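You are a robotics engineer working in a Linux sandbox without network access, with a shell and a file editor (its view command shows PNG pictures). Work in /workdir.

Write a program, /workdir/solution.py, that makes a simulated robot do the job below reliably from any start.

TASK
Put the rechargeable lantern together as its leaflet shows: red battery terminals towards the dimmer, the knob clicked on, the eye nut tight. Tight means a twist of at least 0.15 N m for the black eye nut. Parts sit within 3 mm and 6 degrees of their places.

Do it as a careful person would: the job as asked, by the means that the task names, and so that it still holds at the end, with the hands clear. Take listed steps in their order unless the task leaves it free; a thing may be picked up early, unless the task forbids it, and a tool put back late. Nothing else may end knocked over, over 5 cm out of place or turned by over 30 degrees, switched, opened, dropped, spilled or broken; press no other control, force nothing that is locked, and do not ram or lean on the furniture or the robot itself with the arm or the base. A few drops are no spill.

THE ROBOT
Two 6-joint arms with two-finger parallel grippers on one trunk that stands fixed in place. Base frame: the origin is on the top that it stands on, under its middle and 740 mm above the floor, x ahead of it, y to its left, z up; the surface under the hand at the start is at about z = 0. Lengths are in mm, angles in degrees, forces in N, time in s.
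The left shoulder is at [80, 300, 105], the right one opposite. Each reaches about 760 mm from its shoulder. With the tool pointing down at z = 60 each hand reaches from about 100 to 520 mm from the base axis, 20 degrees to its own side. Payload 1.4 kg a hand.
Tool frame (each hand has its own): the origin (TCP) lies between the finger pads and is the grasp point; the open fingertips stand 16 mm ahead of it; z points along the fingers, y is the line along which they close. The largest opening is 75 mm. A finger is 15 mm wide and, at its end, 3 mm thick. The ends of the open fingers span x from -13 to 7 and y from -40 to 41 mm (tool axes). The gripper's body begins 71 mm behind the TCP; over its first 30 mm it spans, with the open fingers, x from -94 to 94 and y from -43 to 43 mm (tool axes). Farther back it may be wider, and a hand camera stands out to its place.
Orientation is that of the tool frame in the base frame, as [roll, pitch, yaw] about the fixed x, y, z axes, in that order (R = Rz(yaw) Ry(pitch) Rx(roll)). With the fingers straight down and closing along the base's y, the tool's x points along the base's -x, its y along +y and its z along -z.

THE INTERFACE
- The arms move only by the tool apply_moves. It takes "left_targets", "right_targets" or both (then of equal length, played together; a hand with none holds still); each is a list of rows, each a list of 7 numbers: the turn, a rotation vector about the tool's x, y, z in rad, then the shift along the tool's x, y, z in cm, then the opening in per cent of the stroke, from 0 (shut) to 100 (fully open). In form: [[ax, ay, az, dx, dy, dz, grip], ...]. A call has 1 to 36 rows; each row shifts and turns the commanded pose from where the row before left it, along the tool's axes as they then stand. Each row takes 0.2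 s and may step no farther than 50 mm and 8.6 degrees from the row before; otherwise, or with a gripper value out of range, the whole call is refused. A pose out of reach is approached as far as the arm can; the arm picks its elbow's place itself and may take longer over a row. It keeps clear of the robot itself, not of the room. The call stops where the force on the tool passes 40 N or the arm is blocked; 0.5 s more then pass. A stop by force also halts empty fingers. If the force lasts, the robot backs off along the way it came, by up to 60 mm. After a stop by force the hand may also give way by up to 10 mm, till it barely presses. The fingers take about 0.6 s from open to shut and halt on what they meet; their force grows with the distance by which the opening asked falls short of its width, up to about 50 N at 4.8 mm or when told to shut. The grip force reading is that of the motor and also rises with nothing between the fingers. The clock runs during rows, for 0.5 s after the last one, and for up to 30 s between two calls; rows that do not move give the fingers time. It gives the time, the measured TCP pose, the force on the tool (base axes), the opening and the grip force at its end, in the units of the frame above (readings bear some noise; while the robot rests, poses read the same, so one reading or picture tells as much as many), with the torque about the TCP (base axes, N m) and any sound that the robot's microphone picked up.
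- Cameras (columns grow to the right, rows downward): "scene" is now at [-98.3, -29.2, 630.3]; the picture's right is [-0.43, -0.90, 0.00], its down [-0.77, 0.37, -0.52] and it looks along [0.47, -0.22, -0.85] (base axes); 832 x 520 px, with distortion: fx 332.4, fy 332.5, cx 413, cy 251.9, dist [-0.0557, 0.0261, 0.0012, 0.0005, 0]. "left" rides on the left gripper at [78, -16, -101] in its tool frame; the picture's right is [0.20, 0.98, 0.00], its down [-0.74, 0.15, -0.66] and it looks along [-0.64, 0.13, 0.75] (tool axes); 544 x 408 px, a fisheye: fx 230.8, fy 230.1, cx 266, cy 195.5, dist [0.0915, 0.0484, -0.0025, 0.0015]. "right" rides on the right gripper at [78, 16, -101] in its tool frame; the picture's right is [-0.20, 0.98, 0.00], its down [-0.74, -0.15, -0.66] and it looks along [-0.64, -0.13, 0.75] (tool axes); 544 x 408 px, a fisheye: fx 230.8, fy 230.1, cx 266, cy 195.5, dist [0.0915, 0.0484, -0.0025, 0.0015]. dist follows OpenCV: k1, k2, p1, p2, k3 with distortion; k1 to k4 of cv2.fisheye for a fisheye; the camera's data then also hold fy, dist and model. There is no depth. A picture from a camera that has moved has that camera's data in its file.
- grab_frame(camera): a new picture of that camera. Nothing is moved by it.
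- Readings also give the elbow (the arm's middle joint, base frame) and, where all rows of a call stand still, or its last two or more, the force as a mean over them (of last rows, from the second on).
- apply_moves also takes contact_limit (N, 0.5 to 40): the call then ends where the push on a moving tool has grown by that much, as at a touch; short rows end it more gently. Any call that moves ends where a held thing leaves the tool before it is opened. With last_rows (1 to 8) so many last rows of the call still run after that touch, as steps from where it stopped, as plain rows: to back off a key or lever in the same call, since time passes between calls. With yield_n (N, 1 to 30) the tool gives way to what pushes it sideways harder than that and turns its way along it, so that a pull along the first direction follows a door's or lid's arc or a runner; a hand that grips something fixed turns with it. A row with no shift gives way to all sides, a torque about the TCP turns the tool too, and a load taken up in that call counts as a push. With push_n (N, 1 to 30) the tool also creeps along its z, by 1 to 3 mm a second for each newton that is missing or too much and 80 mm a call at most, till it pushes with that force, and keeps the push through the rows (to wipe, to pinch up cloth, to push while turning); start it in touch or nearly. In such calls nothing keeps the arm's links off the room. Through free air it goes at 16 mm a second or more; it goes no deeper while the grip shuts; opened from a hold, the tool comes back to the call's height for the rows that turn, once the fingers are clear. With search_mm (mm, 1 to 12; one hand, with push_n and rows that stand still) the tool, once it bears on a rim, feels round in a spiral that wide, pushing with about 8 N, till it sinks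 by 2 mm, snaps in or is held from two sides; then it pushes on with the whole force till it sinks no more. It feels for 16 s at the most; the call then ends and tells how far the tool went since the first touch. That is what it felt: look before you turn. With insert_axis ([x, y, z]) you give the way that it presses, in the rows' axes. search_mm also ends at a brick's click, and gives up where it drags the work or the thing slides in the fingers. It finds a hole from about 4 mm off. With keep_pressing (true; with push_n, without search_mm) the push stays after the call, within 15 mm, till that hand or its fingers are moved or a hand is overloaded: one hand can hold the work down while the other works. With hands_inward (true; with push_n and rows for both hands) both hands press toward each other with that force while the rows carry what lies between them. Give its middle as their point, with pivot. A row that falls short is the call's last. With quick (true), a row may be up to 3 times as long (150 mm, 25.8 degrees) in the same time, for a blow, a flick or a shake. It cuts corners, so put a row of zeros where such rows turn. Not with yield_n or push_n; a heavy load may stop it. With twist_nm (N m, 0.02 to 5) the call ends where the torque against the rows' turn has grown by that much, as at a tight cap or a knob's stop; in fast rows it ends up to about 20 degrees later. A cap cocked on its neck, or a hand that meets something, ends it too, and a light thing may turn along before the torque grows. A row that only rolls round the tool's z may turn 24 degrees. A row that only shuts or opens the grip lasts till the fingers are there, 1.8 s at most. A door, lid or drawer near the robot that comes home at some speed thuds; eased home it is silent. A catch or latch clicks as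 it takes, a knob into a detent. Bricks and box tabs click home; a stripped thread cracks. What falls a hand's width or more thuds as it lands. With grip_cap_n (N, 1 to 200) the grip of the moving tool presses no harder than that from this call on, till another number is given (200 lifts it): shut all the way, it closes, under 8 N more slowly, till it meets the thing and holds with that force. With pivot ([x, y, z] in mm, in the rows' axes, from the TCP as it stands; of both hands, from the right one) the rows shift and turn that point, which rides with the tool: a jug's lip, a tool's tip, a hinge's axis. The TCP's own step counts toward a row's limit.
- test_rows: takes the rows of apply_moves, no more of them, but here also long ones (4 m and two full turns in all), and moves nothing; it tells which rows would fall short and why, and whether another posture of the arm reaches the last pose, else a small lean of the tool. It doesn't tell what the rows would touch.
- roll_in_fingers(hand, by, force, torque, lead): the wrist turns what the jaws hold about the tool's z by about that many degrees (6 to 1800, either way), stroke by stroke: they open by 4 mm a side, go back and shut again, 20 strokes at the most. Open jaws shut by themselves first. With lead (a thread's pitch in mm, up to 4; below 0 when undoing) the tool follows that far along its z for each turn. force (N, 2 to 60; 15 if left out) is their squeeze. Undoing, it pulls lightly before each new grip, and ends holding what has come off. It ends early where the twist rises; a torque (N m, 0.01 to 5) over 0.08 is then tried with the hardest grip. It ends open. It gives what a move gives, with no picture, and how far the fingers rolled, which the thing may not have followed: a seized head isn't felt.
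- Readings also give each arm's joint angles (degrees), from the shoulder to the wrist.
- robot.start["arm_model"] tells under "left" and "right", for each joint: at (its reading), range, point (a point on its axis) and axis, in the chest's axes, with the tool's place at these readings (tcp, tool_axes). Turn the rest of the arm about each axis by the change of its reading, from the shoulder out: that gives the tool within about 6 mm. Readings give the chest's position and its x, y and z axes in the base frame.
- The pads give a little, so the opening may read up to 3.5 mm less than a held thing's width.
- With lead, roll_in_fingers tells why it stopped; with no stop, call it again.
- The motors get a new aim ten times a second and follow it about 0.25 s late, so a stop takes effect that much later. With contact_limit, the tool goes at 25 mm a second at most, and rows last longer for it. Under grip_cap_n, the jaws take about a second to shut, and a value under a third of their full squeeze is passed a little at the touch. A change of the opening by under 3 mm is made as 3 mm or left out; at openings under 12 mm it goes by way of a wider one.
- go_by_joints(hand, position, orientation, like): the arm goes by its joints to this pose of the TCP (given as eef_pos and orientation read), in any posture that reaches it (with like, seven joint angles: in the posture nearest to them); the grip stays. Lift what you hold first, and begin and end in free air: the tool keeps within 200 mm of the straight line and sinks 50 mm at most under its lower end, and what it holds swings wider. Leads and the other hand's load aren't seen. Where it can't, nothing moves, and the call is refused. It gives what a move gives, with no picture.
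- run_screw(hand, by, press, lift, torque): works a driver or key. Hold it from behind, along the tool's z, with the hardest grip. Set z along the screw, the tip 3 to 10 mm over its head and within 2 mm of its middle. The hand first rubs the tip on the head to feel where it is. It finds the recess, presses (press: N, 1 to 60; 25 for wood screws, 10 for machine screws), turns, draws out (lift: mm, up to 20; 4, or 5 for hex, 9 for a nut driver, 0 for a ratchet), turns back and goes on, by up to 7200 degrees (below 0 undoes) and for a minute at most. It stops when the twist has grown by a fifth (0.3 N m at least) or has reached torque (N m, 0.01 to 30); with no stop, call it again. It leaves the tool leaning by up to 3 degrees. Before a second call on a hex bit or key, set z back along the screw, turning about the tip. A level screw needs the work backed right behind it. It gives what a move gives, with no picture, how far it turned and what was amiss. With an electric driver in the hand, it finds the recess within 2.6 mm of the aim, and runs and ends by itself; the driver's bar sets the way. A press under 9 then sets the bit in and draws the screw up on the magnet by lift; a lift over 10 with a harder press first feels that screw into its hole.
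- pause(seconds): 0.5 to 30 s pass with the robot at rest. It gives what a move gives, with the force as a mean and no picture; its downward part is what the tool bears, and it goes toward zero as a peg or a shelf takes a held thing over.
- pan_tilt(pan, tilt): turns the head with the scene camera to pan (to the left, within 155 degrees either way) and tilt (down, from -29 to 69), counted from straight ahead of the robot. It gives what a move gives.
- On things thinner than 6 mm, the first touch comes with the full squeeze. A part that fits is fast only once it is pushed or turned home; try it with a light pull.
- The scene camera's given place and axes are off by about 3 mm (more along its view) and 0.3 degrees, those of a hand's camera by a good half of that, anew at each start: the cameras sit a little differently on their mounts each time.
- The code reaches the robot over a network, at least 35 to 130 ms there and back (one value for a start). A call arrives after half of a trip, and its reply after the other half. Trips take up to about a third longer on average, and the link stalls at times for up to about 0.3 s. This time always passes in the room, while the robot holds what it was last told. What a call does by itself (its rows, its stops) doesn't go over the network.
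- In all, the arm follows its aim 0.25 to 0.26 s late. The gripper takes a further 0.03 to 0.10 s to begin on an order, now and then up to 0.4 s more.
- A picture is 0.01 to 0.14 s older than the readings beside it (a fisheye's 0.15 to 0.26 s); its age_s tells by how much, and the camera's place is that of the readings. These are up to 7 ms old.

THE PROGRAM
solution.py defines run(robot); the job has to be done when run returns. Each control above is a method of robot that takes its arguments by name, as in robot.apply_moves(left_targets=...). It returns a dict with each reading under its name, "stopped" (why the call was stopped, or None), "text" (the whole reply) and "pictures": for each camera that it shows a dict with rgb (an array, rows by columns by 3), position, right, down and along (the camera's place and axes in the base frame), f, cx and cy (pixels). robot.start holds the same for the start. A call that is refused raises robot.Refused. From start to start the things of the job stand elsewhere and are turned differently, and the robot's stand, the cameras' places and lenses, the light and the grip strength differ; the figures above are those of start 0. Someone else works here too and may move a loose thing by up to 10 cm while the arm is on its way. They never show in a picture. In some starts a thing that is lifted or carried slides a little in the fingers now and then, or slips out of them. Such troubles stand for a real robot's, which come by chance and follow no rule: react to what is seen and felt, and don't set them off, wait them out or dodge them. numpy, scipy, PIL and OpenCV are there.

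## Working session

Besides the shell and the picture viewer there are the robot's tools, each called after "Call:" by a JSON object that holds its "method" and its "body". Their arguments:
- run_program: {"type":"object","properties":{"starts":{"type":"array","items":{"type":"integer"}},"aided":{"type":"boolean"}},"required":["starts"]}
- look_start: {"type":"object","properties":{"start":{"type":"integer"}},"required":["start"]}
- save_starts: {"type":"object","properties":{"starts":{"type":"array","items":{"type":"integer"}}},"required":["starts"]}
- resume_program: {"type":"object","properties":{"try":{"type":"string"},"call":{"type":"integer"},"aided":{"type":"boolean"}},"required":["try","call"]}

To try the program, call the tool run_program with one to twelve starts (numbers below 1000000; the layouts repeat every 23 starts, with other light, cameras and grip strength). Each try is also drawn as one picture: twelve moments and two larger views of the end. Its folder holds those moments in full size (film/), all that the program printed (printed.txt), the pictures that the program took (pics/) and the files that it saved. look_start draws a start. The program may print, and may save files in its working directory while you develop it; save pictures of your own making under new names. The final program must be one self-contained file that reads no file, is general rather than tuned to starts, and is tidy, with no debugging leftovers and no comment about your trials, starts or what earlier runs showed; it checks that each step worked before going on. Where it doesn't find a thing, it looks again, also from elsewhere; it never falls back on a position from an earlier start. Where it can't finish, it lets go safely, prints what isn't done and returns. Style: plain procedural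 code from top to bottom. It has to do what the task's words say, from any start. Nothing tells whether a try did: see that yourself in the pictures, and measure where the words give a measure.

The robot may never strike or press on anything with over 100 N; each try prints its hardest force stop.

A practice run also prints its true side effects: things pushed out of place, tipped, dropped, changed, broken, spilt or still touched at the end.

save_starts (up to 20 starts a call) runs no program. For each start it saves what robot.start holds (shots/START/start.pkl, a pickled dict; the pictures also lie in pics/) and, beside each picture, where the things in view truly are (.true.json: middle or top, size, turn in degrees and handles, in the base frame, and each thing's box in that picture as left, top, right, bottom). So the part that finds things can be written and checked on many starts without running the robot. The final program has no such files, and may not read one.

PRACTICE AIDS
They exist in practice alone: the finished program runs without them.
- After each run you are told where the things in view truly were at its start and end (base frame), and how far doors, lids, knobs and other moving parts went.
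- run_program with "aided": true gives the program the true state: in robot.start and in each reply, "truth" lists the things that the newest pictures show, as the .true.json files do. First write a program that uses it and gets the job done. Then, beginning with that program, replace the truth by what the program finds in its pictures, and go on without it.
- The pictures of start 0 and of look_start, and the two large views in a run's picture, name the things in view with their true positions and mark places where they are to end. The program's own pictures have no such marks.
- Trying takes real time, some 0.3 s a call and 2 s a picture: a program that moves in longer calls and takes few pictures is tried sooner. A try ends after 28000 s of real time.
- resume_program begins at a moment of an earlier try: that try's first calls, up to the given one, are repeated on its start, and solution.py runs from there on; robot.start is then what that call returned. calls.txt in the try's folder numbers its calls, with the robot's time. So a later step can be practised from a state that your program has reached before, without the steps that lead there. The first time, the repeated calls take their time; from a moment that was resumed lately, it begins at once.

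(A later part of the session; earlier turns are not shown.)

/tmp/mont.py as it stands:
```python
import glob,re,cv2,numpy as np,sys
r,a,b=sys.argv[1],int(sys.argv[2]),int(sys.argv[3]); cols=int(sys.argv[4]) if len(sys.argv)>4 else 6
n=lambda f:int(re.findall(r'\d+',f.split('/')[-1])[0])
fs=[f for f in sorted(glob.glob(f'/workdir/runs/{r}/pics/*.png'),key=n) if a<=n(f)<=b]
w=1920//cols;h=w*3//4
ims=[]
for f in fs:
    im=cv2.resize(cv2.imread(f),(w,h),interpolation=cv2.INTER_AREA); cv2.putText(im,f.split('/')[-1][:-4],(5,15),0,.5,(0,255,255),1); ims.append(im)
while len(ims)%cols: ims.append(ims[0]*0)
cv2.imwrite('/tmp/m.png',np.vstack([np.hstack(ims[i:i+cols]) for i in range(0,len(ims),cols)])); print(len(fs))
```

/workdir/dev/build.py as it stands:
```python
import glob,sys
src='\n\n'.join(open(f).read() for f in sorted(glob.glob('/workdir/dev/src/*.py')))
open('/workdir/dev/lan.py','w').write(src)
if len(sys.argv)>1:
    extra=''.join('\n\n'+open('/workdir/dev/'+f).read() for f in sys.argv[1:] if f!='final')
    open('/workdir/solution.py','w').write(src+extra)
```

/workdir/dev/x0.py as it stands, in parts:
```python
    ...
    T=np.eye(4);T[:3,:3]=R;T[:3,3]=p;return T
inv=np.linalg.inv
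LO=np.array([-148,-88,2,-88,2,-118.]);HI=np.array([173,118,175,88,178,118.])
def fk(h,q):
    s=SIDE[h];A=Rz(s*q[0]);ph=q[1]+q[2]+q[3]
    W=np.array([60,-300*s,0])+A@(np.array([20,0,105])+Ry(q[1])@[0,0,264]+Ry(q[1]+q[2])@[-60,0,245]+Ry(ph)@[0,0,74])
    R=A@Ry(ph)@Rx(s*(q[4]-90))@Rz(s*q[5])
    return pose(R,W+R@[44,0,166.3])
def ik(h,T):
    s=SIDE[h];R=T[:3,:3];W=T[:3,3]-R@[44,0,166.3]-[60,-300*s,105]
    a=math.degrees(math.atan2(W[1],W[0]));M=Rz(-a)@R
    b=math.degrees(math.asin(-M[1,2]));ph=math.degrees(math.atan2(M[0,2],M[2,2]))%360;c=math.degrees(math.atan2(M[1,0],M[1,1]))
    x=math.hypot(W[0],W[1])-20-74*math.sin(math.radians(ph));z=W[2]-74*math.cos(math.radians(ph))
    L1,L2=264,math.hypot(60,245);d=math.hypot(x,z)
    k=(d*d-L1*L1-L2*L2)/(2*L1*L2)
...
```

```bash
cd /workdir/dev; cat src/40_estimate.py; sed -n 1,110p src/80_look.py
```

```text
# ---------------------------------------------------------------- where the parts and the hands truly are

# One Kalman filter holds each part's pose error and each arm's errors: six steady joint offsets,
# six that change with the posture, the camera's place on the hand, and the arm's footing.
SLOTS = {hand: np.arange(21) + 21 * index for index, hand in enumerate(HANDS)}
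SLOTS.update({name: np.arange(6) + 42 + 6 * index for index, name in enumerate(PARTS)})
UNKNOWNS = 42 + 6 * len(PARTS)
OFFSET_SPREAD = np.array([.8, .8, 1, 2.5, 2, 3])
POSTURE_SPREAD, FOOTING_SPREAD = .2, 2.
CAMERA_SPREAD = np.repeat([1.8, .25], 3)
MID_POSTURE = np.array([0., 4, 99, 78, 90, 0])
SEATED_SPREAD = np.array([.6, .6, 1, .5, .5, 2])
BACKLASH = np.array([.15, .04, .02, .04, .02, .04])  # degrees by which a link trails its motor's reading

covariance = np.zeros((UNKNOWNS, UNKNOWNS))
things = {}  # per part: what it is on (a hand, the base, or None for the table), its pose on that, if its turn is known


def located(name, change=np.zeros(UNKNOWNS)):
    """The pose of a part, or of a hand as its camera has it, with the unknowns changed by so much."""
    own = change[..., SLOTS[name]]
    if name in HANDS:
        errors = arms[name]["errors"] + own
        tool = tool_pose(name, arms[name]["joints"] + errors[..., :6] + errors[..., 6:12])
        return shift(own[..., 18], own[..., 19]) @ tool @ twist(errors[..., 12:18])
    pose, parent = things[name]["pose"] @ twist(own), things[name]["on"]
    return located(parent, change) @ pose if parent else pose


def offsets(hand):
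    return arms[hand]["errors"][:6] + arms[hand]["errors"][6:12]


def true_joints(hand):
    return arms[hand]["joints"] + offsets(hand)


def true_tool(hand):
    return tool_pose(hand, true_joints(hand))


def read_joints(hand, tool):
    return arm_joints(hand, shift(*footing(hand)) @ tool)


def note_joints(hand, tool):
    """Takes a new reading, which the links trail; the offsets that depend on the posture fade as the arm travels."""
    read, slots = read_joints(hand, tool), SLOTS[hand][6:12]
    joints = np.clip(arms[hand]["trail"], read - BACKLASH, read + BACKLASH)
    kept = np.exp(-max(0, abs(joints - arms[hand]["joints"]).max() - .1) / 60)
    arms[hand].update(joints=joints, trail=joints)
    arms[hand]["errors"][6:12] *= kept
    covariance[slots] *= kept
    covariance[:, slots] *= kept
    covariance[slots, slots] += POSTURE_SPREAD ** 2 * (1 - kept ** 2)


def doubt(name, spread):
    covariance[SLOTS[name], SLOTS[name]] += np.square(spread)


def doubt_offsets(hand):
    """Doubts an arm's joint offsets, and its footing with them: in mid posture the tool is about where it is read."""
    slope = (tool_pose(hand, MID_POSTURE + 1e-3 * np.eye(6)) - tool_pose(hand, MID_POSTURE))[:, :3, 3] / 1e-3
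    ways = OFFSET_SPREAD[:, None] * np.c_[np.eye(6), np.zeros((6, 12)), slope * [-1, -1, 0]]
    covariance[np.ix_(SLOTS[hand], SLOTS[hand])] += ways.T @ ways


def assume(name, parent, pose, spread):
    """Starts a part's estimate anew."""
    things[name] = {"turn known": False, "seen by": (), **things.get(name, {}), "on": parent, "pose": pose}
    covariance[SLOTS[name]] = covariance[:, SLOTS[name]] = 0
    doubt(name, spread)


def assume_on_table(name, pose, spread, turn_spread):
    up = abs(pose[Z, :3])
    assume(name, None, pose, np.r_[spread * (1 - up) + .1, turn_spread * up + .1])


def respin(name, degrees):
    """Turns a part's estimate about its own axis, and takes that turn as roughly known."""
    slots, spin = SLOTS[name], np.kron(np.eye(2), turn(Z, -degrees)[:3, :3])
    spin[5] = 0
    covariance[slots] = spin @ covariance[slots]
    covariance[:, slots] = covariance[:, slots] @ spin.T
    doubt(name, [0, 0, 0, 0, 0, 6])
    things[name].update({"pose": things[name]["pose"] @ turn(Z, degrees), "turn known": True})


def parts_on(parent):
    return [name for name, thing in things.items() if thing["on"] == parent]


def carried_with(name):
    """The parts that count as one body with the base, once the deck hides its inside."""
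    return [part for part in parts_on(name) if KIND[part] != "battery"] if "deck" in parts_on(name) else []


def shape_of(name):
    """The shape to fit, with its seams."""
    def own(part):
        detailed = KIND[part] in DETAILED and things[part]["turn known"] and not carried_with(part)
        return (DETAILED if detailed else PLAIN)[KIND[part]]

    shapes = [own(name)] + [(*posed(things[part]["pose"], own(part)), own(part)[2]) for part in carried_with(name)]
    firsts = np.cumsum([0] + [len(shape[0]) for shape in shapes])
    return *join(*shapes), np.concatenate([shape[2] + [first, 0, first] for shape, first in zip(shapes, firsts)])


def whole_shape(name):
    return join(PLAIN[KIND[name]], *[posed(things[part]["pose"], PLAIN[KIND[part]]) for part in parts_on(name)])


def middle(name):
    return moved(located(name), np.array([[0, 0, min(HEIGHT[name], 60) / 2]]))[0]


def camera_pose(picture):
    return np.r_[np.c_[picture["right"], picture["down"], picture["along"], picture["position"]], [[0, 0, 0, 1]]]


def hand_view(hand, picture):
    """A hand camera's picture with its colour classes, and where neither fingers nor load hide the scene."""
    arm = arms[hand]
    arm["trail"] = picture.get("joints", arm["joints"])
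    note_joints(hand, camera_pose(picture) @ inv(arm["mount"]))
    view = {**picture, **colour_classes(hand, picture["rgb"])}
    view.update(camera=hand, joints=arm["joints"], pose=located(hand) @ arm["mount"])
    view["hand"] = posed(inv(view["pose"]) @ true_tool(hand), hand_shape(arm["gap"]))
    load = [posed(inv(view["pose"]) @ located(name), whole_shape(name)) for name in parts_on(hand)]
    view["clear"] = cv2.blur(np.float32(render(view, join(view["hand"], *load)[0])[0] < 0), (5, 5))
    return view


def neighbours(view, name):
    """The shapes, in the camera's frame, that may hide a part or show behind it."""
    def cone(part):
        centre = moved(inv(view["pose"]) @ located(part), np.array([[0, 0, HEIGHT[part] / 2]]))[0]
        return centre / norm(centre), np.arcsin(min(1, np.hypot(RADIUS[part], HEIGHT[part] / 2) / norm(centre)))

    axis, width = cone(name)
    others = [part for part in things if part not in [name, *carried_with(name)]]
    near = [part for part in others if np.arccos(min(1, cone(part)[0] @ axis)) < width + cone(part)[1]]
    return [view["hand"]] + [posed(inv(view["pose"]) @ located(part), PLAIN[KIND[part]]) for part in near]


def expected(view, name, change):
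    """A part's pose in the camera's frame, how that follows the unknowns, and its covariance."""
    changes = change + np.r_[np.zeros((1, UNKNOWNS)), 1e-3 * np.eye(UNKNOWNS)]
    local = inv(located(view["camera"], changes) @ arms[view["camera"]]["mount"]) @ located(name, changes)
    slope = untwist(inv(local[0]) @ local[1:]).T / 1e-3
    ray = inv(local[0])[:3, 3]
    size = max(RADIUS[name], HEIGHT[name] / 2)
    shape_error = block_diag(np.eye(3) * (.1 + norm(ray) / 1500) ** 2 + np.outer(ray, ray) * (.15 / size) ** 2,
                             np.eye(3) * (.1 + 12 / size) ** 2)
    return local[0], slope, slope @ covariance @ slope.T + shape_error


def robust_step(rows, off, sure, reach, prior, ahead, step):
    """The change that best closes the gaps to the edges found, heeding those less that disagree; and what it then knows."""
    for width in np.geomspace(reach, max(.5, reach / 3), 6):
        weight = sure / (1 + ((off - rows @ step) / width) ** 2) ** 2 / max(.6, width / 2) ** 2
        knowledge = rows.T @ (rows * weight[:, None]) + prior
        step = np.linalg.solve(knowledge, rows.T @ (off * weight) - prior @ ahead)
    return step, knowledge


def align_camera(hand, picture):
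    """Measures how a camera sits on its hand by the outline of the open fingers."""
    def seen(errors, along):
        edge = np.array([np.interp(along, range(len(FINGER_OUTLINE)), column) for column in FINGER_OUTLINE.T]).T
        points = np.concatenate([(edge + [0, arms[hand]["gap"] / 2, 0]) * [1, side, 1] for side in (1, -1)])
        return pixels(view, moved(inv(twist(errors) @ arms[hand]["mount"]), points))

    view, errors = {**picture, **colour_classes(hand, picture["rgb"])}, np.zeros(6)
    along = grid(range(len(FINGER_OUTLINE) - 1), np.arange(.1, 1, .1)).sum(1)
    sides = np.tile([[PAINT["steel"]], [PAINT["table"]]], 2 * len(along))
    for reach in (9, 6, 4, 2.5, 1.5):
        uv = seen(errors, along)
        tangent = (seen(errors, along + 1e-3) - uv) * np.repeat([1, -1], len(along))[:, None]
        outward = tangent[:, ::-1] * [-1, 1] / norm(tangent, axis=1, keepdims=True)
        off, sure = find_edges(view, uv, outward, sides, reach)
        rows = ((seen(errors + 1e-3 * np.eye(6), along) - uv) * outward).sum(2).T / 1e-3
        step, knowledge = robust_step(rows, off, sure, reach, np.diag(CAMERA_SPREAD ** -2), errors, np.zeros(6))
        errors = errors + step
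    if np.mean((abs(off - rows @ step) < .7) & (sure > .25)) > .65:
        slots = SLOTS[hand][12:18]
        arms[hand]["errors"][12:18] = errors
        covariance[np.ix_(slots, slots)] = inv(knowledge) + np.diag([.4, .4, .4, .05, .05, .05]) ** 2


def fit(view, name, guess, reach):
    """Draws a part's edges onto the picture's, from a guess in the camera's frame; None if too few show."""
    shape, others = shape_of(name), neighbours(view, name)
    local, change, bias = guess, np.zeros(UNKNOWNS), 0
    nudges = twist(1e-3 * np.eye(6))
    for reach in np.geomspace(reach, 1.5, 3 + int(reach / 2.5)):
        pose, slope, spread = expected(view, name, change)
        ahead = slope @ change + untwist(inv(pose) @ local)
        points, outward, sides, rim = outline(view, shape, local, others)
        if len(points) < 12:
            return None
        uv = pixels(view, moved(local, points))
        off, sure = find_edges(view, uv, outward, sides, reach)
        rows = np.c_[((pixels(view, moved(local @ nudges, points)) - uv) * outward).sum(2).T / 1e-3, rim]
        prior = block_diag(inv(spread), 1 / .25 ** 2)
        step, knowledge = robust_step(rows, off, sure, reach, prior, np.r_[ahead, 0], np.r_[np.zeros(6), bias])
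        local, bias, ahead = local @ twist(step[:6]), step[6], ahead + step[:6]
        gain = covariance @ slope.T @ inv(spread)
        change = gain @ ahead
    plain = COLOUR[sides[0]] != COLOUR[sides[1]]
    agrees = (abs(off - rows @ step) < 1.2) & (sure > .25)
    return {"local": local, "change": change, "learnt": gain @ (spread - inv(knowledge)[:6, :6]) @ gain.T,
            "surprise": ahead @ inv(spread) @ ahead, "quality": (agrees & plain).sum() / (plain.sum() + 6)}


def merit(result):
    return result["quality"] - result["surprise"] / 150 if result else 0


def best_fit(view, name, guess):
    """Fits a part from a guess; where the camera's lean is unsure, also from guesses that lean this way and that."""
    lean = np.sqrt(np.trace(expected(view, name, np.zeros(UNKNOWNS))[2][3:5, 3:5]))
    leans = grid([0], [0], [0], [0, -lean, lean], [0, -lean, lean], [0])[:9 if lean > 1.8 else 1]
    centre = shift(z=min(HEIGHT[name], RADIUS[name]) / 2)
    return max((fit(view, name, guess @ centre @ twist(six) @ inv(centre), 4 + RADIUS[name] / 25) for six in leans), key=merit)


def accept(view, result):
    covariance[:] -= (result["learnt"] + result["learnt"].T) / 2
    for hand in HANDS:
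        arms[hand]["errors"] += result["change"][SLOTS[hand]]
    for name, thing in things.items():
        thing["pose"] = thing["pose"] @ twist(result["change"][SLOTS[name]])
    view["pose"] = located(view["camera"]) @ arms[view["camera"]]["mount"]


def marked_turn(view, name, local):
    """By how much the base or the deck must turn for its marks to lie where they show; None if another turn may fit too."""
    turns, score, hidden = np.arange(-180, 180, 1.5), 0, 0
    if inv(local)[Z, 3] < (.55 if name == "deck" or parts_on(name) else .76) * norm(local[:3, 3]):
        return None
    for part in carried_with(name) or [name] + parts_on(name):
        pose = local @ turn(Z, turns) @ inv(located(name)) @ located(part)
        for colour, *place in MARKS.get(KIND[part], ()):
            uv = pixels(view, moved(pose, place + grid([-2, 0, 2], [-2, 0, 2], [0])))
            score = score + (sample(view[colour], uv) * sample(view["clear"], uv)).mean(1) ** .5
            hidden = np.maximum(hidden, 1 - sample(view["clear"], uv).mean(1))
    best = score.argmax()
    rival = (score + .6 * hidden)[abs((turns - turns[best] + 180) % 360 - 180) > 30].max()
    return turns[best] if score[best] > max(.9, rival + .2) else None


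def taken_places(name):
    return [(located(part)[:3, 3], .8 * RADIUS[part]) for part in parts_on(None) if part != name and things[part]["seen by"]]


def sight(view, name, far=False):
    """Finds a part on the table in a hand's picture, near its expected place or far round it."""
    local, _, spread = expected(view, name, np.zeros(UNKNOWNS))
    reach = 130 if far else 4 + 3 * np.sqrt(np.trace(spread[:3, :3]))
    boxy, turns = name in BOXY, (0,)
    if boxy:
        turns = np.arange(0, 360, 20) if far or not things[name]["turn known"] else (-8, 0, 8)
    step = max(1.5, min(RADIUS[name] / 5, reach / 3), reach / 28)
    score, pose = match(view, whole_shape(name), MAIN_COLOUR[name], located(name), reach, step, turns, taken_places(name))
    if score < (.45 if far else .3):
        return False
    guess, before = inv(view["pose"]) @ pose, (dict(things[name]), covariance.copy())
    # A part may have been moved since another camera saw it, so no single one settles the arm's bearings.
    if view["camera"] not in things[name]["seen by"]:
        doubt(name, norm((pose - located(name))[:3, 3]) * np.array([1, 1, 0, 0, 0, 0]))
    if boxy and not things[name]["turn known"]:
        respin(name, heading(inv(located(name)) @ pose))
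    result = None if far else best_fit(view, name, guess)
    # What surprises has been moved; where that does not explain it either, the arm is not where it was thought to be.
    if far or result and result["surprise"] > 30:
        things[name]["turn known"] &= boxy or bool(norm((pose - located(name))[:3, 3]) < 8)
        assume_on_table(name, pose, 15, 10)
        result = best_fit(view, name, guess)
    if result and result["surprise"] > 30 and result["quality"] > .8:
        doubt_offsets(view["camera"])
        for part in parts_on(None):
            doubt(part, [5, 5, 0, 0, 0, 3])
        result = best_fit(view, name, guess)
    if result and name in DETAILS and not (parts_on(name) and things[name]["turn known"]):
        degrees = marked_turn(view, name, result["local"])
        if degrees is not None and (abs(degrees) > 10 or not things[name]["turn known"]):
            respin(name, degrees)
            result = fit(view, name, result["local"] @ turn(Z, degrees), 3)
    if not result or result["quality"] < .5 or result["surprise"] > 40:
        things[name], covariance[:] = before
        return False
    accept(view, result)
    things[name]["seen by"] = {view["camera"], *things[name]["seen by"]}
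    room["clutter"] = [piece for piece in room["clutter"] if distance(middle(name), [piece]) > 0]
    return True


def refine(view, name, reach=4):
    """Fits a part that is held or already in place, from where it is expected."""
    result = fit(view, name, inv(view["pose"]) @ located(name), reach)
    if not result or result["quality"] < .45 or result["surprise"] > 30:
        return False
    accept(view, result)
    return True


def sits(view, name):
    """Whether a part on the base shows within the allowed play of its place."""
    before = covariance.copy()
    doubt(name, [1.5, 1.5, 2, 2.5, 2.5, 2.5])
    result = fit(view, name, inv(view["pose"]) @ located(name), 6)
    covariance[:] = before
    if merit(result) < (.72 if name in BOXY else .45):
        return False
    error = result["change"][SLOTS[name]]
    return norm(error[:3]) < 3 and norm(error[3:5]) < 6


def in_view(view, name):
    centre = moved(inv(view["pose"]), middle(name)[None])
    return norm(centre) < 360 and centre[0, Z] > .55 * norm(centre) and sample(view["clear"], pixels(view, centre))[0] > .5
# ---------------------------------------------------------------- looking

def sweep(pans):
    views = []
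    for pan in pans:
        call("pan_tilt", pan=pan, tilt=56)
        views.append(scene_view(picture("scene")))
    find_room(views)
    return views


def park(hand, swing=PARKED[0], lean=PARKED[1]):
    """Folds an arm up high, swung about that far inward from straight ahead."""
    postures = grid(np.arange(-140, 31, 10.), [-50, -35, -15, 10, 25], [50, 70, 90], [80], [90], [0])
    postures = postures[joint_room(postures) > 4]
    near, low = clearance(hand, postures, 75, obstacles())
    out = norm(tool_pose(hand, postures)[:, :2, 3] - shoulder(hand)[:2], axis=1)
    rating = 2 * np.minimum(near, 50) + np.minimum(low, 210) - .2 * out - abs(postures[:, :2] - [swing, lean]) @ [1, 3]
    for posture in postures[np.argsort(-rating)[:4]]:
        if abs(posture - true_joints(hand)).max() < 6:
            return
        try:
            return travel(hand, posture)
        except Trouble:
            continue


def survey(names, found=()):
    """Finds parts with the head camera, with the arms held now this way and now that; returns those that never show."""
    views, found = [], list(found)
    for attempt, (swing, lean) in enumerate([(-120, 10), (-10, 25), (-70, -50), (20, -35)]):
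        for hand in HANDS:
            park(hand, swing, lean)
        views = views[-3:] + sweep((-50, 0, 50) if attempt < 2 else (-85, -30, 25, 80))
        found += [find for view in views[3 * (attempt > 0):] for find in candidates(view, names)]
        missing = choose_parts(found, names)
        if not missing:
            break
    find_clutter(views)
    return missing


def shown_share(hand, tool, name, points):
    """How many of these points of a part the hand's camera would see past the fingers, their load and other parts."""
    camera = tool @ inv(true_tool(hand)) @ located(hand) @ arms[hand]["mount"]
    shapes = [posed(tool, hand_shape(arms[hand]["gap"]))]
    shapes += [posed(tool @ held_pose(hand, part), PLAIN[KIND[part]]) for part in parts_on(hand)]
    shapes += [posed(located(part), whole_shape(part)) for part in parts_on(None) if part != name]
    local = moved(inv(camera) @ located(name), points)
    directions = local / norm(local, axis=1, keepdims=True)
    free = cast(posed(inv(camera), join(*shapes))[0], directions)[1] > norm(local, axis=1)
    return np.mean(free & (directions[:, Z] > .6) & (abs(directions[:, Y]) < .62))


def hidden(hand, name):
    return shown_share(hand, true_tool(hand), name, strewn(name, 60)[0]) < .65


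def look_round(view, name):
    """Fits what a picture shows besides the named part."""
    for part in sorted(parts_on(None), key=lambda part: -RADIUS[part]):
        if part not in (name, things[name]["on"], *fallen) and in_view(view, part):
            if part == "base" and name in fallen:
                refine(view, part)
            elif not (sight(view, part) or hidden(view["camera"], part)):
                sight(view, part, far=True)
    for part in parts_on("base"):
        if part != name and in_view(view, part) and not carried_with("base"):
            refine(view, part)


def look(hand, name):
    """Takes a picture and fits the named part and others near by; returns whether that one showed."""
    view, body = hand_view(hand, picture(hand)), things[name]["on"] or name
    if name in fallen:
        shown = refine(view, name, 7)
    else:
        shown = sight(view, body) or body == "base" and refine(view, body, 6) or sight(view, body, far=True)
    if name != body:
        shown = sits(view, name)
        if shown:
            refine(view, name, 5)
    look_round(view, name)
    return shown


def visit(hand, target, visited, slant=0):
    """Takes the hand's camera to a new side of a place."""
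    for posture in viewpoints(hand, target, visited, slant)[:3]:
        try:
            travel(hand, posture)
            break
        except Trouble:
            continue
    visited.append(true_joints(hand))


def examine(hand, name):
    """Looks at a part from above: from several sides if the arm is new or the part's turn is not plain."""
    visited, sightings = [], 0
    needed = 1 if arms[hand]["calibrated"] else 5
    while len(visited) < needed + 3:
        visit(hand, middle(name), visited)
        sightings += look(hand, name)
        if sightings >= needed and (things[name]["turn known"] or len(SYMMETRY[KIND[name]]) > 2):
            arms[hand]["calibrated"] = True
            return True
    return False
```

```bash
cd /workdir/dev; echo "_D['max'] = 330" > stop330.py; python3 build.py wrap.py stop330.py; tail -3 /workdir/solution.py
```

```text
_D['max'] = 330
```

Call:
{"method": "run_program", "body": {"starts": [284], "aided": true}}

```text
start 284: the program ran to its end; ended at 479 s after 331 calls; force stops 0; side effects: none; picture: runs/037_start284/film.png
truly, at the start (base frame, mm): lantern base middle [269.0, -378.0, 79.0], turned 165.0 degrees; blue battery middle [159.0, -311.0, 17.0], turned -166.0 degrees; blue battery middle [225.0, -44.0, 17.0], turned 81.0 degrees; dimmer switch middle [365.0, 1.0, 27.0], turned 99.0 degrees; lantern deck middle [315.0, -197.0, 18.0], turned 159.0 degrees; reflector ring middle [406.0, -379.0, 7.0], turned -157.0 degrees; lamp column middle [431.0, -655.0, 32.0], turned -22.0 degrees; clear globe middle [319.0, -750.0, 42.0], turned -128.0 degrees; lantern hood middle [302.0, -641.0, 14.0], turned 134.0 degrees; yellow dimmer knob middle [150.0, -239.0, 8.0], turned 157.0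 degrees; black eye nut middle [172.0, -576.0, 15.0], turned -162.0 degrees; lantern leaflet middle [553.0, -330.0, 133.0], turned -86.0 degrees; clamp disc middle [250.0, 565.0, 5.0], turned -85.0 degrees; scrap tray middle [120.0, 494.0, 12.0], turned -85.0 degrees; burnt transformer middle [235.0, 673.0, 14.0], turned -65.0 degrees
truly, at the end (base frame, mm): dimmer switch middle [333.0, -426.0, 31.0], turned -20.0 degrees; lamp column middle [431.0, -655.0, 32.0], turned -22.0 degrees; clear globe middle [319.0, -750.0, 42.0], turned -128.0 degrees; lantern hood middle [302.0, -641.0, 14.0], turned 134.0 degrees; new transformer middle [103.0, 659.0, 14.0], turned -15.0 degrees; scrap tray middle [120.0, 494.0, 12.0], turned -85.0 degrees; burnt transformer middle [235.0, 673.0, 14.0], turned -65.0 degrees; clamp disc middle [250.0, 565.0, 5.0], turned -85.0 degrees; amplifier chassis middle [106.0, 874.0, 27.0], turned -85.0 degrees; lantern leaflet middle [553.0, -330.0, 133.0], turned -86.0 degrees
EXC RuntimeError('dev limit')
placed 6 cpu 26 real 666
```

```bash
cd /workdir/dev; cat util.py | head -30; cat > replay.py <<'E'
# replays the pictures of a try (any build) through the dev build with a make-believe robot
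import sys,glob,re,json,gzip,pickle,os,cv2,numpy as np
run,like,upto=sys.argv[1],sys.argv[2],int(sys.argv[3])
os.makedirs('/workdir/tmp/rp',exist_ok=True); os.chdir('/workdir/tmp/rp')
G={'__name__':'rp'}; exec(open('/workdir/dev/lan.py').read()+'\n\n'+open('/workdir/dev/wrap.py').read(),G)
num=lambda f:int(os.path.basename(f).split('_')[0])
fs=sorted(glob.glob(f'/workdir/runs/{run}/pics/*.png'),key=num)
def load(f):
    j=json.load(open(f[:-4]+'.json')); j['rgb']=cv2.imread(f)[...,::-1].copy(); return j
start=pickle.load(gzip.open(f'/workdir/runs/{like}/dev.pkl.gz'))['start']
start['pictures']={os.path.basename(f)[4:-4]:load(f) for f in fs if num(f)==0}; start.pop('truth',None)
queue=[f for f in fs if num(f)>0]
from scipy.spatial.transform import Rotation
class R:
    class Refused(Exception): pass
    def __init__(s): s.start=start; s.r={k:v for k,v in start.items() if k!='pictures'}; s.r.update(text='',stopped=None,heard=None); s.q={}; s.c={}; s.w={'right':0,'left':0}
    def apply_moves(s,**k):
        for h in ('left','right'):
            if h+'_targets' in k:
                if h not in s.q: s.q[h]=G['arms'][h]['joints'].copy()
                T=G['tool_pose'](h,G['arms'][h]['command'])
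                s.q[h]=G['arms'][h]['joints'].copy()
                for row in k[h+'_targets']:
                    T=T@G['twist'](np.r_[np.array(row[3:6])*10,np.degrees(row[:3])]); c=G['arm_joints'](h,T)
                    s.q[h]=np.clip(s.q[h],c-G['FRICTION'],c+G['FRICTION'])
                P=G['shift'](*-G['footing'](h))@G['tool_pose'](h,s.q[h])
                s.r[h+'_eef_pos']=P[:3,3].tolist(); s.r[h+'_orientation']=Rotation.from_matrix(P[:3,:3]).as_euler('xyz',degrees=True).tolist()
                s.r[h+'_finger_gap']=row[6]*.75 if row[6] else s.w[h]
        return dict(s.r)
    def go_by_joints(s,**k): return dict(s.r)
    def pan_tilt(s,**k): return dict(s.r)
    def test_rows(s,**k): return dict(s.r)
    def grab_frame(s,camera):
        f=queue.pop(0)
        if num(f)>upto: raise RuntimeError('end')
        G['_say']('PIC',os.path.basename(f),'moved',(np.array(load(f)['position'])-(G['read_pose'](s.r,camera)@G['arms'][camera]['mount'])[:3,3]).round(1) if camera!='scene' else '')
        assert camera in f,(camera,f)
        return {**s.r,'file':f,'pictures':{camera:load(f)}}
robot=R(); co=G['close_on']
def close_on(h,n,w): robot.w[h]=w-1; return co(h,n,w)
G['close_on']=close_on
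G['run'](robot)
E
python3 replay.py 036_start284 037_start284 130; grep -v -E "glide|sink|park\(|travel" /workdir/tmp/rp/log.txt | sed 's/  */ /g' | cut -c1-200 | grep -v "sight(right,\(deck\|hood\|globe\|column\|nut\|knob\|reflector\|second\|dimmer\)" | tail -120
```

```text
import lan as L, pickle, json, glob, numpy as np, cv2, time
from lan import *
from mont import montage,label,crop
np.set_printoptions(precision=2,suppress=True,linewidth=170)
TRUE={'lantern base':'base','blue battery':'battery','dimmer switch':'dimmer','lantern deck':'deck','reflector ring':'reflector','lamp column':'column','clear globe':'globe','lantern hood':'hood','black eye nut':'nut','yellow dimmer knob':'knob','lantern leaflet':'leaflet'}
def read_tool(r,h):
    T=shift(*r[h+'_eef_pos']);T[:3,:3]=Rotation.from_euler('xyz',r[h+'_orientation'],degrees=True).as_matrix();return T
def fake_init(r):
    table_shades.clear();things.clear();covariance[:]=0;room.clear();room.update(fixed=[],clutter=[])
    for h in HANDS:
        arms[h]=dict(joints=arm_joints(h,read_tool(r,h)),gap=r[h+'_finger_gap'],errors=np.zeros(21),barred=[]);doubt_offsets(h)
        if 'pictures' in r: arms[h]['mount']=inv(read_tool(r,h))@camera_pose(r['pictures'][h])
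def layout(s):
    d={}
    for f in glob.glob(f'/workdir/shots/{s%23}/pics/*.true.json'):
        for t in json.load(open(f))['things']:
            if t['name'] in TRUE: d[t['name'],tuple(t['centre'])]=t
    return [(TRUE[t['name']],shift(*t['centre'][:2])@turn(Z,t['yaw'])) for t in d.values()]
def draw(im,view,shape,pose,col=(255,255,0)):
    uv=pixels(view,moved(inv(view['pose'])@pose,shape[0].reshape(-1,3)))
    cv2.polylines(im,[cv2.convexHull(np.int32(uv.clip(-2000,2000)))],True,col,1)
EXC AssertionError(('scene', '/workdir/runs/036_start284/pics/083_right.png'))
placed 0 cpu 21 real 13
[ 1] PIC 002_scene.png moved 
[ 3] PIC 004_scene.png moved 
[ 5] PIC 006_scene.png moved 
[ 6] survey((base,first battery,second battery,dimmer,deck,knob),((0.4,base,<319.7,-194.0,0.0,0>),(0.2,base,<281.5,-660.2,0.0,0>),(0.3,base,<284.5,-340.4,0.0,0>),(0.7,battery,<232.2,-44.7,0.0,82>),(0.
[ 11] PIC 014_scene.png moved 
[ 13] PIC 016_scene.png moved 
[ 15] PIC 018_scene.png moved 
[ 16] -> () 
[ 16] place_base() t=11
[ 16] locate(base) t=11
[ 18] examine(right,base) t=12
[ 20] look(right,base) t=12
[ 20] PIC 024_right.png moved [-1. 1.1 -0.3]
[ 21] sight(right,base) -> True m0.74 q0.78 s2 q0.77 s2 q0.76 s3 q0.77 s2 q0.77 s2 q0.75 s3 q0.80 s3 q0.83 s3 q0.85 s4 q0.84 s4 <273.4,-382.1,0.0,161>
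[ 21] sight(right,first battery) -> True m0.66 q0.85 s4 <165.7,-308.8,-0.0,-168>
[ 21] -> True 
[ 24] look(right,base) t=14
[ 24] PIC 029_right.png moved [-2.4 -2.7 -5.9]
[ 25] sight(right,base) -> True m0.90 q0.91 s17 <267.8,-374.5,0.0,164>
[ 25] sight(right,first battery) -> True m0.64 q0.86 s1 <158.7,-306.7,-0.0,-166>
[ 25] -> True 
[ 27] look(right,base) t=14
[ 27] PIC 033_right.png moved [-1.6 -4.3 0.5]
[ 28] sight(right,base) -> True m0.77 q0.91 s18 <268.9,-377.0,0.0,164>
[ 28] sight(right,first battery) -> True m0.76 q0.80 s6 <159.6,-308.6,-0.0,-167>
[ 28] -> True 
[ 30] look(right,base) t=15
[ 30] PIC 037_right.png moved [ 0.5 0.3 -1.8]
[ 31] sight(right,base) -> True m0.94 q0.93 s2 <269.0,-376.4,0.0,164>
[ 31] -> True 
[ 34] look(right,base) t=15
[ 34] PIC 042_right.png moved [-0.7 -1.5 -0.7]
[ 35] sight(right,base) -> True m0.85 q0.91 s6 <268.6,-376.7,0.0,164>
[ 35] sight(right,first battery) -> True m0.49 q0.69 s1 <159.2,-308.3,-0.0,-167>
[ 35] -> True 
[ 35] -> True errors [-0.01 0.26 -0.54 -2.65 2.46 -3.85] [ -1.4 0.5 -0.5 -0.1 0. -0.1 -12.7 9.1 0. ]
[ 35] plan_base() t=16
[ 35] -> (right,(<1.5,-0.0,135.6,-0>,(118,0,5.8,None,0)),<320.0,-460.0,0.0,160>) 
[ 35] pick(right,base,(<1.5,-0.0,135.6,-0>,(118,0,5.8,None,0))) t=17
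[ 36] set_gap(right,18.8) -> None gap 18.8 force 0.1
[ 38] look(right,base) t=17
[ 38] PIC 047_right.png moved [-0.9 -1.2 1.2]
[ 39] sight(right,base) -> True m0.88 q0.89 s1 <268.6,-376.5,0.0,164>
[ 39] -> True 
[ 40] settle(right,<267.9,-375.7,160.6,164>,2) -> None err [-0.54 -1.39 -0.4 ] [0.07 0.12 0.39]
[ 40] look(right,base) t=18
[ 40] PIC 050_right.png moved [-1.3 1.1 0.2]
[ 41] sight(right,base) -> True m0.88 q0.85 s2 <268.9,-376.3,0.0,164>
[ 41] -> True 
[ 42] settle(right,<267.8,-375.9,135.6,164>,1.1) -> None err [-0.09 -0.24 0.11] [ 0.02 -0.03 0.01]
[ 42] PIC 053_right.png moved [-0.7 -0.3 0.6]
[ 43] refine(right,base,6) -> True q0.86 s1 <269.0,-376.4,0.0,164>
[ 44] set_gap(right,0){'grip_cap_n': 35} -> None gap 4.8 force 0.1
[ 45] PIC 057_right.png moved [-1.3 0.2 0.4]
[ 46] check_hold(right,base) -> right q0.86 s7 d[ 1.33 -0.16 -1.46 -0.1 -0.36 0.32] held [ 46.33 0.12 128.91] mid [ 267.26 -375.3 132.51] yaw 164 tilt 0.7
[ 46] -> True 
[ 46] put_down(right,base,<320.0,-460.0,0.0,160>) t=19
[ 48] PIC 061_right.png moved [-190.5 -93.2 -0.6]
[ 49] check_hold(right,base) -> right q0.92 s1 d[ 0.03 0.01 -0.24 0.02 -0.14 -0.01] held [ 46.44 0.1 129.13] mid [ 61.12 -602.8 134.68] yaw 120 tilt 0.3
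[ 51] settle(right,<318.5,-459.4,143.2,160>,1.5) -> None err [-0.7 -0.96 -0.13] [0.04 0.02 0.14]
[ 52] let_go(right) t=19
[ 54] set_gap(right,11.3) -> None gap 11.3 force 0.1
[ 55] -> False 
[ 55] place_base() t=19
[ 55] locate(base) t=19
[ 55] examine(right,base) t=19
[ 57] look(right,base) t=19
[ 57] PIC 070_right.png moved [-154.6 -45.8 0.3]
[ 58] sight(right,base) -> False m0.08 <320.0,-460.0,0.0,160>
[ 58] refine(right,base,6) -> False q0.03 s2 <320.0,-460.0,0.0,160>
[ 58] sight(right,base){'far': True} -> False m0.26 <320.0,-460.0,0.0,160>
[ 58] -> False 
[ 60] look(right,base) t=19
[ 60] PIC 074_right.png moved [-133.6 222.1 -48.5]
[ 61] sight(right,base) -> False m0.03 <320.0,-460.0,-0.0,160>
[ 61] refine(right,base,6) -> False q0.02 s1 <320.0,-460.0,-0.0,160>
[ 61] sight(right,base){'far': True} -> False m0.20 <320.0,-460.0,-0.0,160>
[ 61] sight(right,first battery) -> True m0.73 q0.89 s2 <159.2,-308.4,-0.0,-166>
[ 61] -> False 
[ 63] look(right,base) t=20
[ 63] PIC 079_right.png moved [-48.9 -9.5 113.5]
[ 64] sight(right,base) -> False m0.07 <320.0,-460.0,0.0,160>
[ 64] refine(right,base,6) -> False q0.00 s0 <320.0,-460.0,0.0,160>
[ 64] sight(right,base){'far': True} -> False m0.30 <320.0,-460.0,0.0,160>
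[ 64] sight(right,first battery) -> True m0.81 q0.94 s2 <159.2,-308.3,-0.0,-166>
[ 64] -> False 
[ 67] look(right,base) t=21
[ 67] PIC 081_right.png moved [-110.1 167.8 -64.2]
[ 68] sight(right,base) -> False m0.08 <320.0,-460.0,0.0,160>
[ 68] refine(right,base,6) -> False q0.01 s2 <320.0,-460.0,0.0,160>
[ 68] sight(right,base){'far': True} -> False m0.29 <320.0,-460.0,0.0,160>
[ 68] sight(right,first battery) -> True m0.90 q0.95 s1 <159.2,-308.2,-0.0,-166>
[ 68] -> False 
[ 68] -> False errors [ 0.33 0.28 -0.51 -2.56 2.57 -3.79] [ -1.5 0.7 -0.7 -0.1 0. -0.1 -12.2 8.4 0. ]
[ 68] survey((first battery,second battery,dimmer,deck,knob,reflector)) t=21
[ 74] PIC 083_right.png moved 
[ 74] Traceback (most recent call last):
 File "<string>", line 2629, in run
 File "<string>", line 2627, in _main
 File "<string>", line 2517, in run
 File "<string>", line 2624, in persist
 File "<string>", line 2484, in persist
 File "<string>", line 2575, in g
 File "<string>", line 2405, in place_base
 File "<string>", line 2575, in g
 File "<string>", line 2374, in locate
 File "<string>", line 2575, in g
 File "<string>", line 1871, in survey
 File "<string>", line 1844, in sweep
 File "<string>", line 1677, in picture
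 File "<string>", line 1662, in ask
 File "<string>", line 2551, in f
 File "/workdir/dev/replay.py", line 37, in grab_frame
 assert camera in f,(camera,f)
 ^^^^^^^^^^^
AssertionError: ('scene', '/workdir/runs/036_start284/pics/083_right.png')
```

```bash
cd /workdir/dev; python3 - <<'E'
s=open('replay.py').read()
s=s.replace("G['run'](robot)","""inv=np.linalg.inv
def tool_at(h,k):
    q=G['read_joints'](h,G['camera_pose'](load(queue[k]))@inv(G['arms'][h]['mount'])); return G['tool_pose'](h,q+G['offsets'](h))
pd,pk=G['put_down'],G['pick']
def put_down(h,n,goal):
    P=tool_at(h,0)@G['held_pose'](h,n)
    return pd(h,n,G['shift'](*(P[:2,3]/20).round()*20)@G['turn'](2,round(G['heading'](P)/10)*10))
def pick(h,n,grip):
    T=inv(G['located'](n))@tool_at(h,2); poses,_,r=G['grips_of'](G['KIND'][n])
    d=np.linalg.norm(G['untwist'](inv(T)@poses),axis=-1)+1e3*~np.isfinite(r)
    return pk(h,n,G['best_grip'](n,-d)[1])
G.update(put_down=put_down,pick=pick)
G['run'](robot)""")
open('replay.py','w').write(s)
E
python3 replay.py 036_start284 037_start284 130; grep -v -E "glide|sink|park\(|travel" /workdir/tmp/rp/log.txt | sed 's/  */ /g' | cut -c1-200 | grep -v "sight(right,\(deck\|hood\|globe\|column\|nut\|knob\|reflector\|second\|dimmer\)" | sed -n '55,150p'
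```

```text
EXC RuntimeError('end')
placed 0 cpu 25 real 15
[ 46] check_hold(right,base) -> right q0.86 s7 d[ 1.33 -0.16 -1.46 -0.1 -0.36 0.32] held [ 46.33 0.12 128.91] mid [ 267.26 -375.3 132.51] yaw 164 tilt 0.7
[ 46] -> True 
[ 46] put_down(right,base,<60.0,-600.0,0.0,120>) t=17
[ 48] PIC 061_right.png moved [ 0.7 -1.3 0.5]
[ 49] check_hold(right,base) -> right q0.92 s1 d[ 0.03 0.01 -0.24 0.02 -0.14 -0.01] held [ 46.44 0.1 129.13] mid [ 60.43 -602.24 134.84] yaw 120 tilt 0.3
[ 50] settle(right,<59.2,-598.6,143.2,120>,1.5) -> None err [ 0.17 -0.01 -0.09] [-0.01 0.02 0.05]
[ 51] let_go(right) t=17
[ 53] set_gap(right,11.3) -> None gap 11.3 force 0.1
[ 54] -> False 
[ 54] place_base() t=17
[ 54] locate(base) t=17
[ 54] examine(right,base) t=17
[ 56] look(right,base) t=17
[ 56] PIC 070_right.png moved [ 1.2 -0.7 1.4]
[ 57] sight(right,base) -> True m0.89 q0.93 s4 <60.7,-599.7,0.0,120>
[ 57] -> True 
[ 57] -> True errors [ 0.09 0.19 -0.45 -2.55 2.46 -3.91] [ -1.4 0.5 -0.6 -0.1 0. -0.2 -13.3 7.6 0. ]
[ 57] plan_base() t=18
[ 57] -> True 
[ 57] TRUTH []
[ 57] place_part(first battery) t=18
[ 57] locate(first battery) t=18
[ 57] examine(right,first battery) t=18
[ 59] look(right,first battery) t=18
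[ 59] PIC 074_right.png moved [ 0.5 -2.6 -0.9]
[ 60] sight(right,first battery) -> True m0.72 q0.89 s4 <158.0,-309.6,-0.0,-166>
[ 60] -> True 
[ 60] -> True errors [ 0.17 0.2 -0.47 -2.57 2.52 -3.84] [ -1.5 0.6 -0.7 -0.1 -0. -0.2 -13.3 7.5 0. ]
[ 60] plan_part(first battery,10) t=18
[ 60] -> (right,(<0.0,14.5,33.2,-90>,(17,10,22,(90,270),-4)),<320.0,-460.0,0.0,170>) tilt 15/0
[ 60] pick(right,first battery,(<0.0,14.5,33.2,-90>,(17,10,22,(90,270),-4))) t=19
[ 61] set_gap(right,35.0) -> None gap 35.0 force 0.1
[ 63] look(right,first battery) t=19
[ 63] PIC 079_right.png moved [-0.8 -0.2 -0.4]
[ 64] sight(right,first battery) -> True m0.78 q0.92 s1 <157.9,-309.6,-0.0,-167>
[ 64] -> True 
[ 65] settle(right,<161.3,-323.6,58.2,103>,2) -> None err [-0.29 -0.19 -0.03] [0. 0.07 0.19]
[ 65] look(right,first battery) t=20
[ 65] PIC 081_right.png moved [0. 0.7 0. ]
[ 66] sight(right,first battery) -> True m0.86 q0.94 s1 <157.9,-309.5,-0.0,-166>
[ 66] -> True 
[ 67] settle(right,<161.4,-323.6,33.2,103>,1.1) -> None err [-0.02 -0.1 0.06] [-0.08 0.04 0.18]
[ 67] PIC 083_right.png moved [ 0.5 -0.5 0.5]
[ 68] refine(right,first battery,6) -> True q0.91 s4 <157.9,-309.5,-0.0,-167>
[ 69] set_gap(right,0){'grip_cap_n': 200} -> None gap 21 force 0.1
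[ 70] PIC 087_right.png moved [ 0.5 0.8 -1.5]
[ 71] check_hold(right,first battery) -> right q0.80 s1 d[ 0.07 0.31 0.07 -0.35 0.08 0.26] held [ 5.2 -0.07 35.77] mid [ 159.52 -309.66 71.26] yaw -166 tilt 0.4
[ 71] -> True 
[ 71] put_down(right,first battery,<320.0,-460.0,0.0,170>) t=20
[ 73] PIC 091_right.png moved [ 1.1 -0.6 1.9]
[ 74] check_hold(right,first battery) -> right q0.79 s1 d[ 0.05 -0.1 0.11 -0.21 -0.08 0.17] held [ 5.32 -0.11 35.69] mid [ 320.9 -459.47 74.26] yaw 170 tilt 0.6
[ 75] settle(right,<317.6,-473.9,39.2,80>,1.5) -> None err [ 0.28 -0.15 0.25] [-0.05 -0.03 -0.03]
[ 77] let_go(right) t=20
[ 79] set_gap(right,27.5) -> None gap 27.5 force 0.1
[ 80] -> False 
[ 80] place_part(first battery) t=20
[ 80] locate(first battery) t=20
[ 80] examine(right,first battery) t=20
[ 82] look(right,first battery) t=20
[ 82] PIC 101_right.png moved [-0.9 2.5 1. ]
[ 83] sight(right,first battery) -> True m0.75 q0.95 s3 <321.2,-461.0,-0.0,170>
[ 83] -> True 
[ 83] -> True errors [ 0.22 0.16 -0.47 -2.53 2.53 -3.85] [ -1.5 0.7 -0.8 -0.1 -0. -0.1 -13.4 7.7 0. ]
[ 83] plan_part(first battery,24) t=21
[ 83] -> (right,(<6.4,-0.0,37.0,-0>,(21,0,50,(0,180),-2)),None) tilt -50/0
[ 83] pick(right,first battery,(<6.4,-0.0,37.0,-0>,(21,0,50,(0,180),-2))) t=21
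[ 84] set_gap(right,63.0) -> None gap 63.0 force 0.1
[ 86] look(right,first battery) t=21
[ 86] PIC 106_right.png moved [-1.1 -0.3 -0.1]
[ 87] sight(right,first battery) -> True m0.83 q0.74 s15 <321.3,-460.9,-0.0,170>
[ 87] -> True 
[ 88] settle(right,<315.0,-459.4,62.0,170>,2) -> None err [-0.09 -0.35 0.04] [ 0.05 -0.02 0.02]
[ 88] look(right,first battery) t=21
[ 88] PIC 108_right.png moved [-0. 0. -0.7]
[ 89] sight(right,first battery) -> True m0.75 q0.71 s1 <321.4,-460.5,-0.0,170>
[ 89] -> True 
[ 90] settle(right,<315.0,-459.6,37.0,170>,1.1) -> None err [ 0.13 -0.01 0.09] [-0.01 -0.03 -0.07]
[ 90] PIC 110_right.png moved [-0.6 -0.3 -0.6]
[ 91] refine(right,first battery,6) -> True q0.69 s1 <321.4,-460.7,-0.0,170>
[ 92] set_gap(right,0){'grip_cap_n': 200} -> None gap 49 force 0.1
[ 93] PIC 114_right.png moved [-2.4 0.4 -2.5]
[ 94] check_hold(right,first battery) -> right q0.70 s0 d[-0.05 -0.08 -0.14 0.11 0.18 0.21] held [24.2 0.08 28.16] mid [ 319.27 -458.07 68.56] yaw 170 tilt 0.4
[ 94] -> True 
[ 94] mount(right,first battery) t=22
[ 94] seat(right,first battery) t=22
[ 94] approach_seat(right,first battery) t=22
[ 96] PIC 117_right.png moved [ 0.3 2. -0.2]
[ 97] check_hold(right,first battery) -> right q0.72 s0 d[-0.13 -0.04 -0.06 -0.01 0.06 0.12] held [24.16 0.12 28.3 ] mid [ 96. -475.1 181.86] yaw 120 tilt 0.5
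[ 97] look(right,base) t=23
[ 97] PIC 118_right.png moved [ 0.3 2. -0.2]
[ 98] sight(right,base) -> True m0.78 q0.90 s3 <62.0,-597.3,-0.0,120>
[ 98] -> True 
[ 100] -> 0.0 
[ 100] line_up(right,first battery,0.0) t=24
[ 101] settle(right,<43.2,-571.2,57.2,120>,2,[24, 0, 28]) -> None err [-0.23 -0.1 0.04] [ 0.05 0.01 -0.03]
[ 101] PIC 123_right.png moved [-0.7 0.1 -0.2]
```

```bash
cd /workdir/dev; grep -A14 "PIC 123" /workdir/tmp/rp/log.txt | sed 's/  */ /g' | cut -c1-260;  python3 replay.py 036_start284 037_start284 313; grep -v -E "glide|sink|park\(" /workdir/tmp/rp/log.txt | sed 's/  */ /g' | cut -c1-240 | grep -A50 "PIC 187"
```

```text
[ 101] PIC 123_right.png moved [-0.7 0.1 -0.2]
[ 102] check_hold(right,first battery) -> right q0.85 s3 d[ 0.5 0.23 6.39 0.04 -0.85 -1.77] held [19.58 -0.1 23.79] mid [ 46.37 -576.16 44.55] yaw 119 tilt 0.9
[ 102] refine(right,base) -> True q0.88 s8 <62.1,-597.1,0.0,120>
[ 103] settle(right,<43.3,-571.0,48.8,122>,0.8,[24, 0, 28]) -> None err [ 0.15 -0.09 0.12] [-0.01 -0.02 -0.04]
[ 103] -> <43.3,-571.0,34.8,122> 
[ 103] push_in(right,first battery,<43.3,-571.0,34.8,122>) t=24
[ 103] feel_in(right,first battery,<43.3,-571.0,34.8,122>,10,0.5,0.6) t=24
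[ 104] glide(right,<43.3,-571.0,48.8,122>,4){'free': False} -> None err [-0.02 -0.09 0.12] [ 0.01 -0.02 -0.02]
[ 104] sink(right,<43.3,-571.0,34.8,122>,14){'slack': 5} -> True h 14.1
[ 105] glide(right,<43.3,-571.0,38.8,122>,4){'free': False} -> None err [-0.08 -0.12 0.14] [ 0.03 -0.02 -0.02]
[ 106] glide(right,<43.3,-571.0,34.8,122>,4){'free': False} -> None err [-0.07 -0.05 0.04] [ 0.02 -0. -0.01]
[ 106] -> <43.3,-571.0,34.8,122> 
[ 107] glide(right,<43.3,-571.0,32.3,122>,4){'free': False} -> None err [-0.08 -0.03 0.02] [ 0.02 0. -0.01]
[ 107] sink(right,<43.3,-571.0,34.8,122>,-2.5){'slack': 4} -> True h -2.5
[ 113] press_home(right,21) -> None z -127.6
EXC RuntimeError('end')
placed 0 cpu 32 real 19
[ 114] PIC 187_right.png moved [-13. -73.6 131. ]
[ 115] check_hold(right,first battery) -> right q0.88 s8 d[-0. -0. -0. 0. -0. -0.] held [19.62 -0.1 23.82] mid [ 46.11 -574.99 37.03] yaw 121 tilt 0.4
[ 115] refine(right,base) -> False q0.17 s6 <62.1,-597.1,0.0,120>
[ 116] line_up(right,first battery,0.0) t=28
[ 117] settle(right,<43.3,-571.0,50.8,122>,2,[20, 0, 24]) -> None err [ 0.1 0.68 -0.8 ] [-0.04 0.09 0.08]
[ 117] PIC 250_right.png moved [-1.3 -0.2 0.2]
[ 118] check_hold(right,first battery) -> right NOFIT held [19.62 -0.1 23.82] mid [ 47.01 -575.63 36.98] yaw 121 tilt 0.4
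[ 118] refine(right,base) -> False q0.31 s3 <62.1,-597.1,0.0,120>
[ 119] settle(right,<43.3,-571.0,48.8,122>,0.8,[20, 0, 24]) -> None err [-0.05 -0.23 0.3 ] [ 0.02 -0.04 -0.03]
[ 119] -> <43.3,-571.0,34.8,122> 
[ 119] push_in(right,first battery,<43.3,-571.0,34.8,122>) t=30
[ 119] feel_in(right,first battery,<43.3,-571.0,34.8,122>,10,0.5,0.6) t=30
[ 122] -> <43.3,-571.0,34.8,122> 
[ 129] press_home(right,21) -> None z -127.5
[ 130] -> True 
[ 130] PIC 312_right.png moved [348.2 0.7 170.1]
[ 131] check_hold(right,first battery) -> right q0.75 s2 d[ 0.24 0.03 -6.36 0.16 -0.34 1.08] held [24.71 -0.14 27.64] mid [ 330.41 -502.04 66.51] yaw 81 tilt 2.2
[ 131] refine(right,base) -> False q0.00 s0 <62.1,-597.1,0.0,120>
[ 132] line_up(right,first battery,0.0) t=32
[ 133] settle(right,<43.3,-571.0,57.1,120>,2,[25, 0, 28]) -> None err [ 0.07 0.06 -0.14] [-0. 0.02 -0.01]
[ 133] Traceback (most recent call last):
 File "<string>", line 2629, in run
 File "<string>", line 2627, in _main
 File "<string>", line 2519, in run
 File "<string>", line 2624, in persist
 File "<string>", line 2484, in persist
 File "<string>", line 2575, in g
 File "<string>", line 2449, in place_part
 File "<string>", line 2575, in g
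 File "<string>", line 2415, in mount
 File "<string>", line 2575, in g
 File "<string>", line 2231, in seat
 File "<string>", line 2575, in g
 File "<string>", line 2192, in line_up
 File "<string>", line 2575, in g
 File "<string>", line 2057, in check_hold
 File "<string>", line 1677, in picture
 File "<string>", line 1662, in ask
 File "<string>", line 2551, in f
 File "/workdir/dev/replay.py", line 35, in grab_frame
 if num(f)>upto: raise RuntimeError('end')
 ^^^^^^^^^^^^^^^^^^^^^^^^^
RuntimeError: end
```

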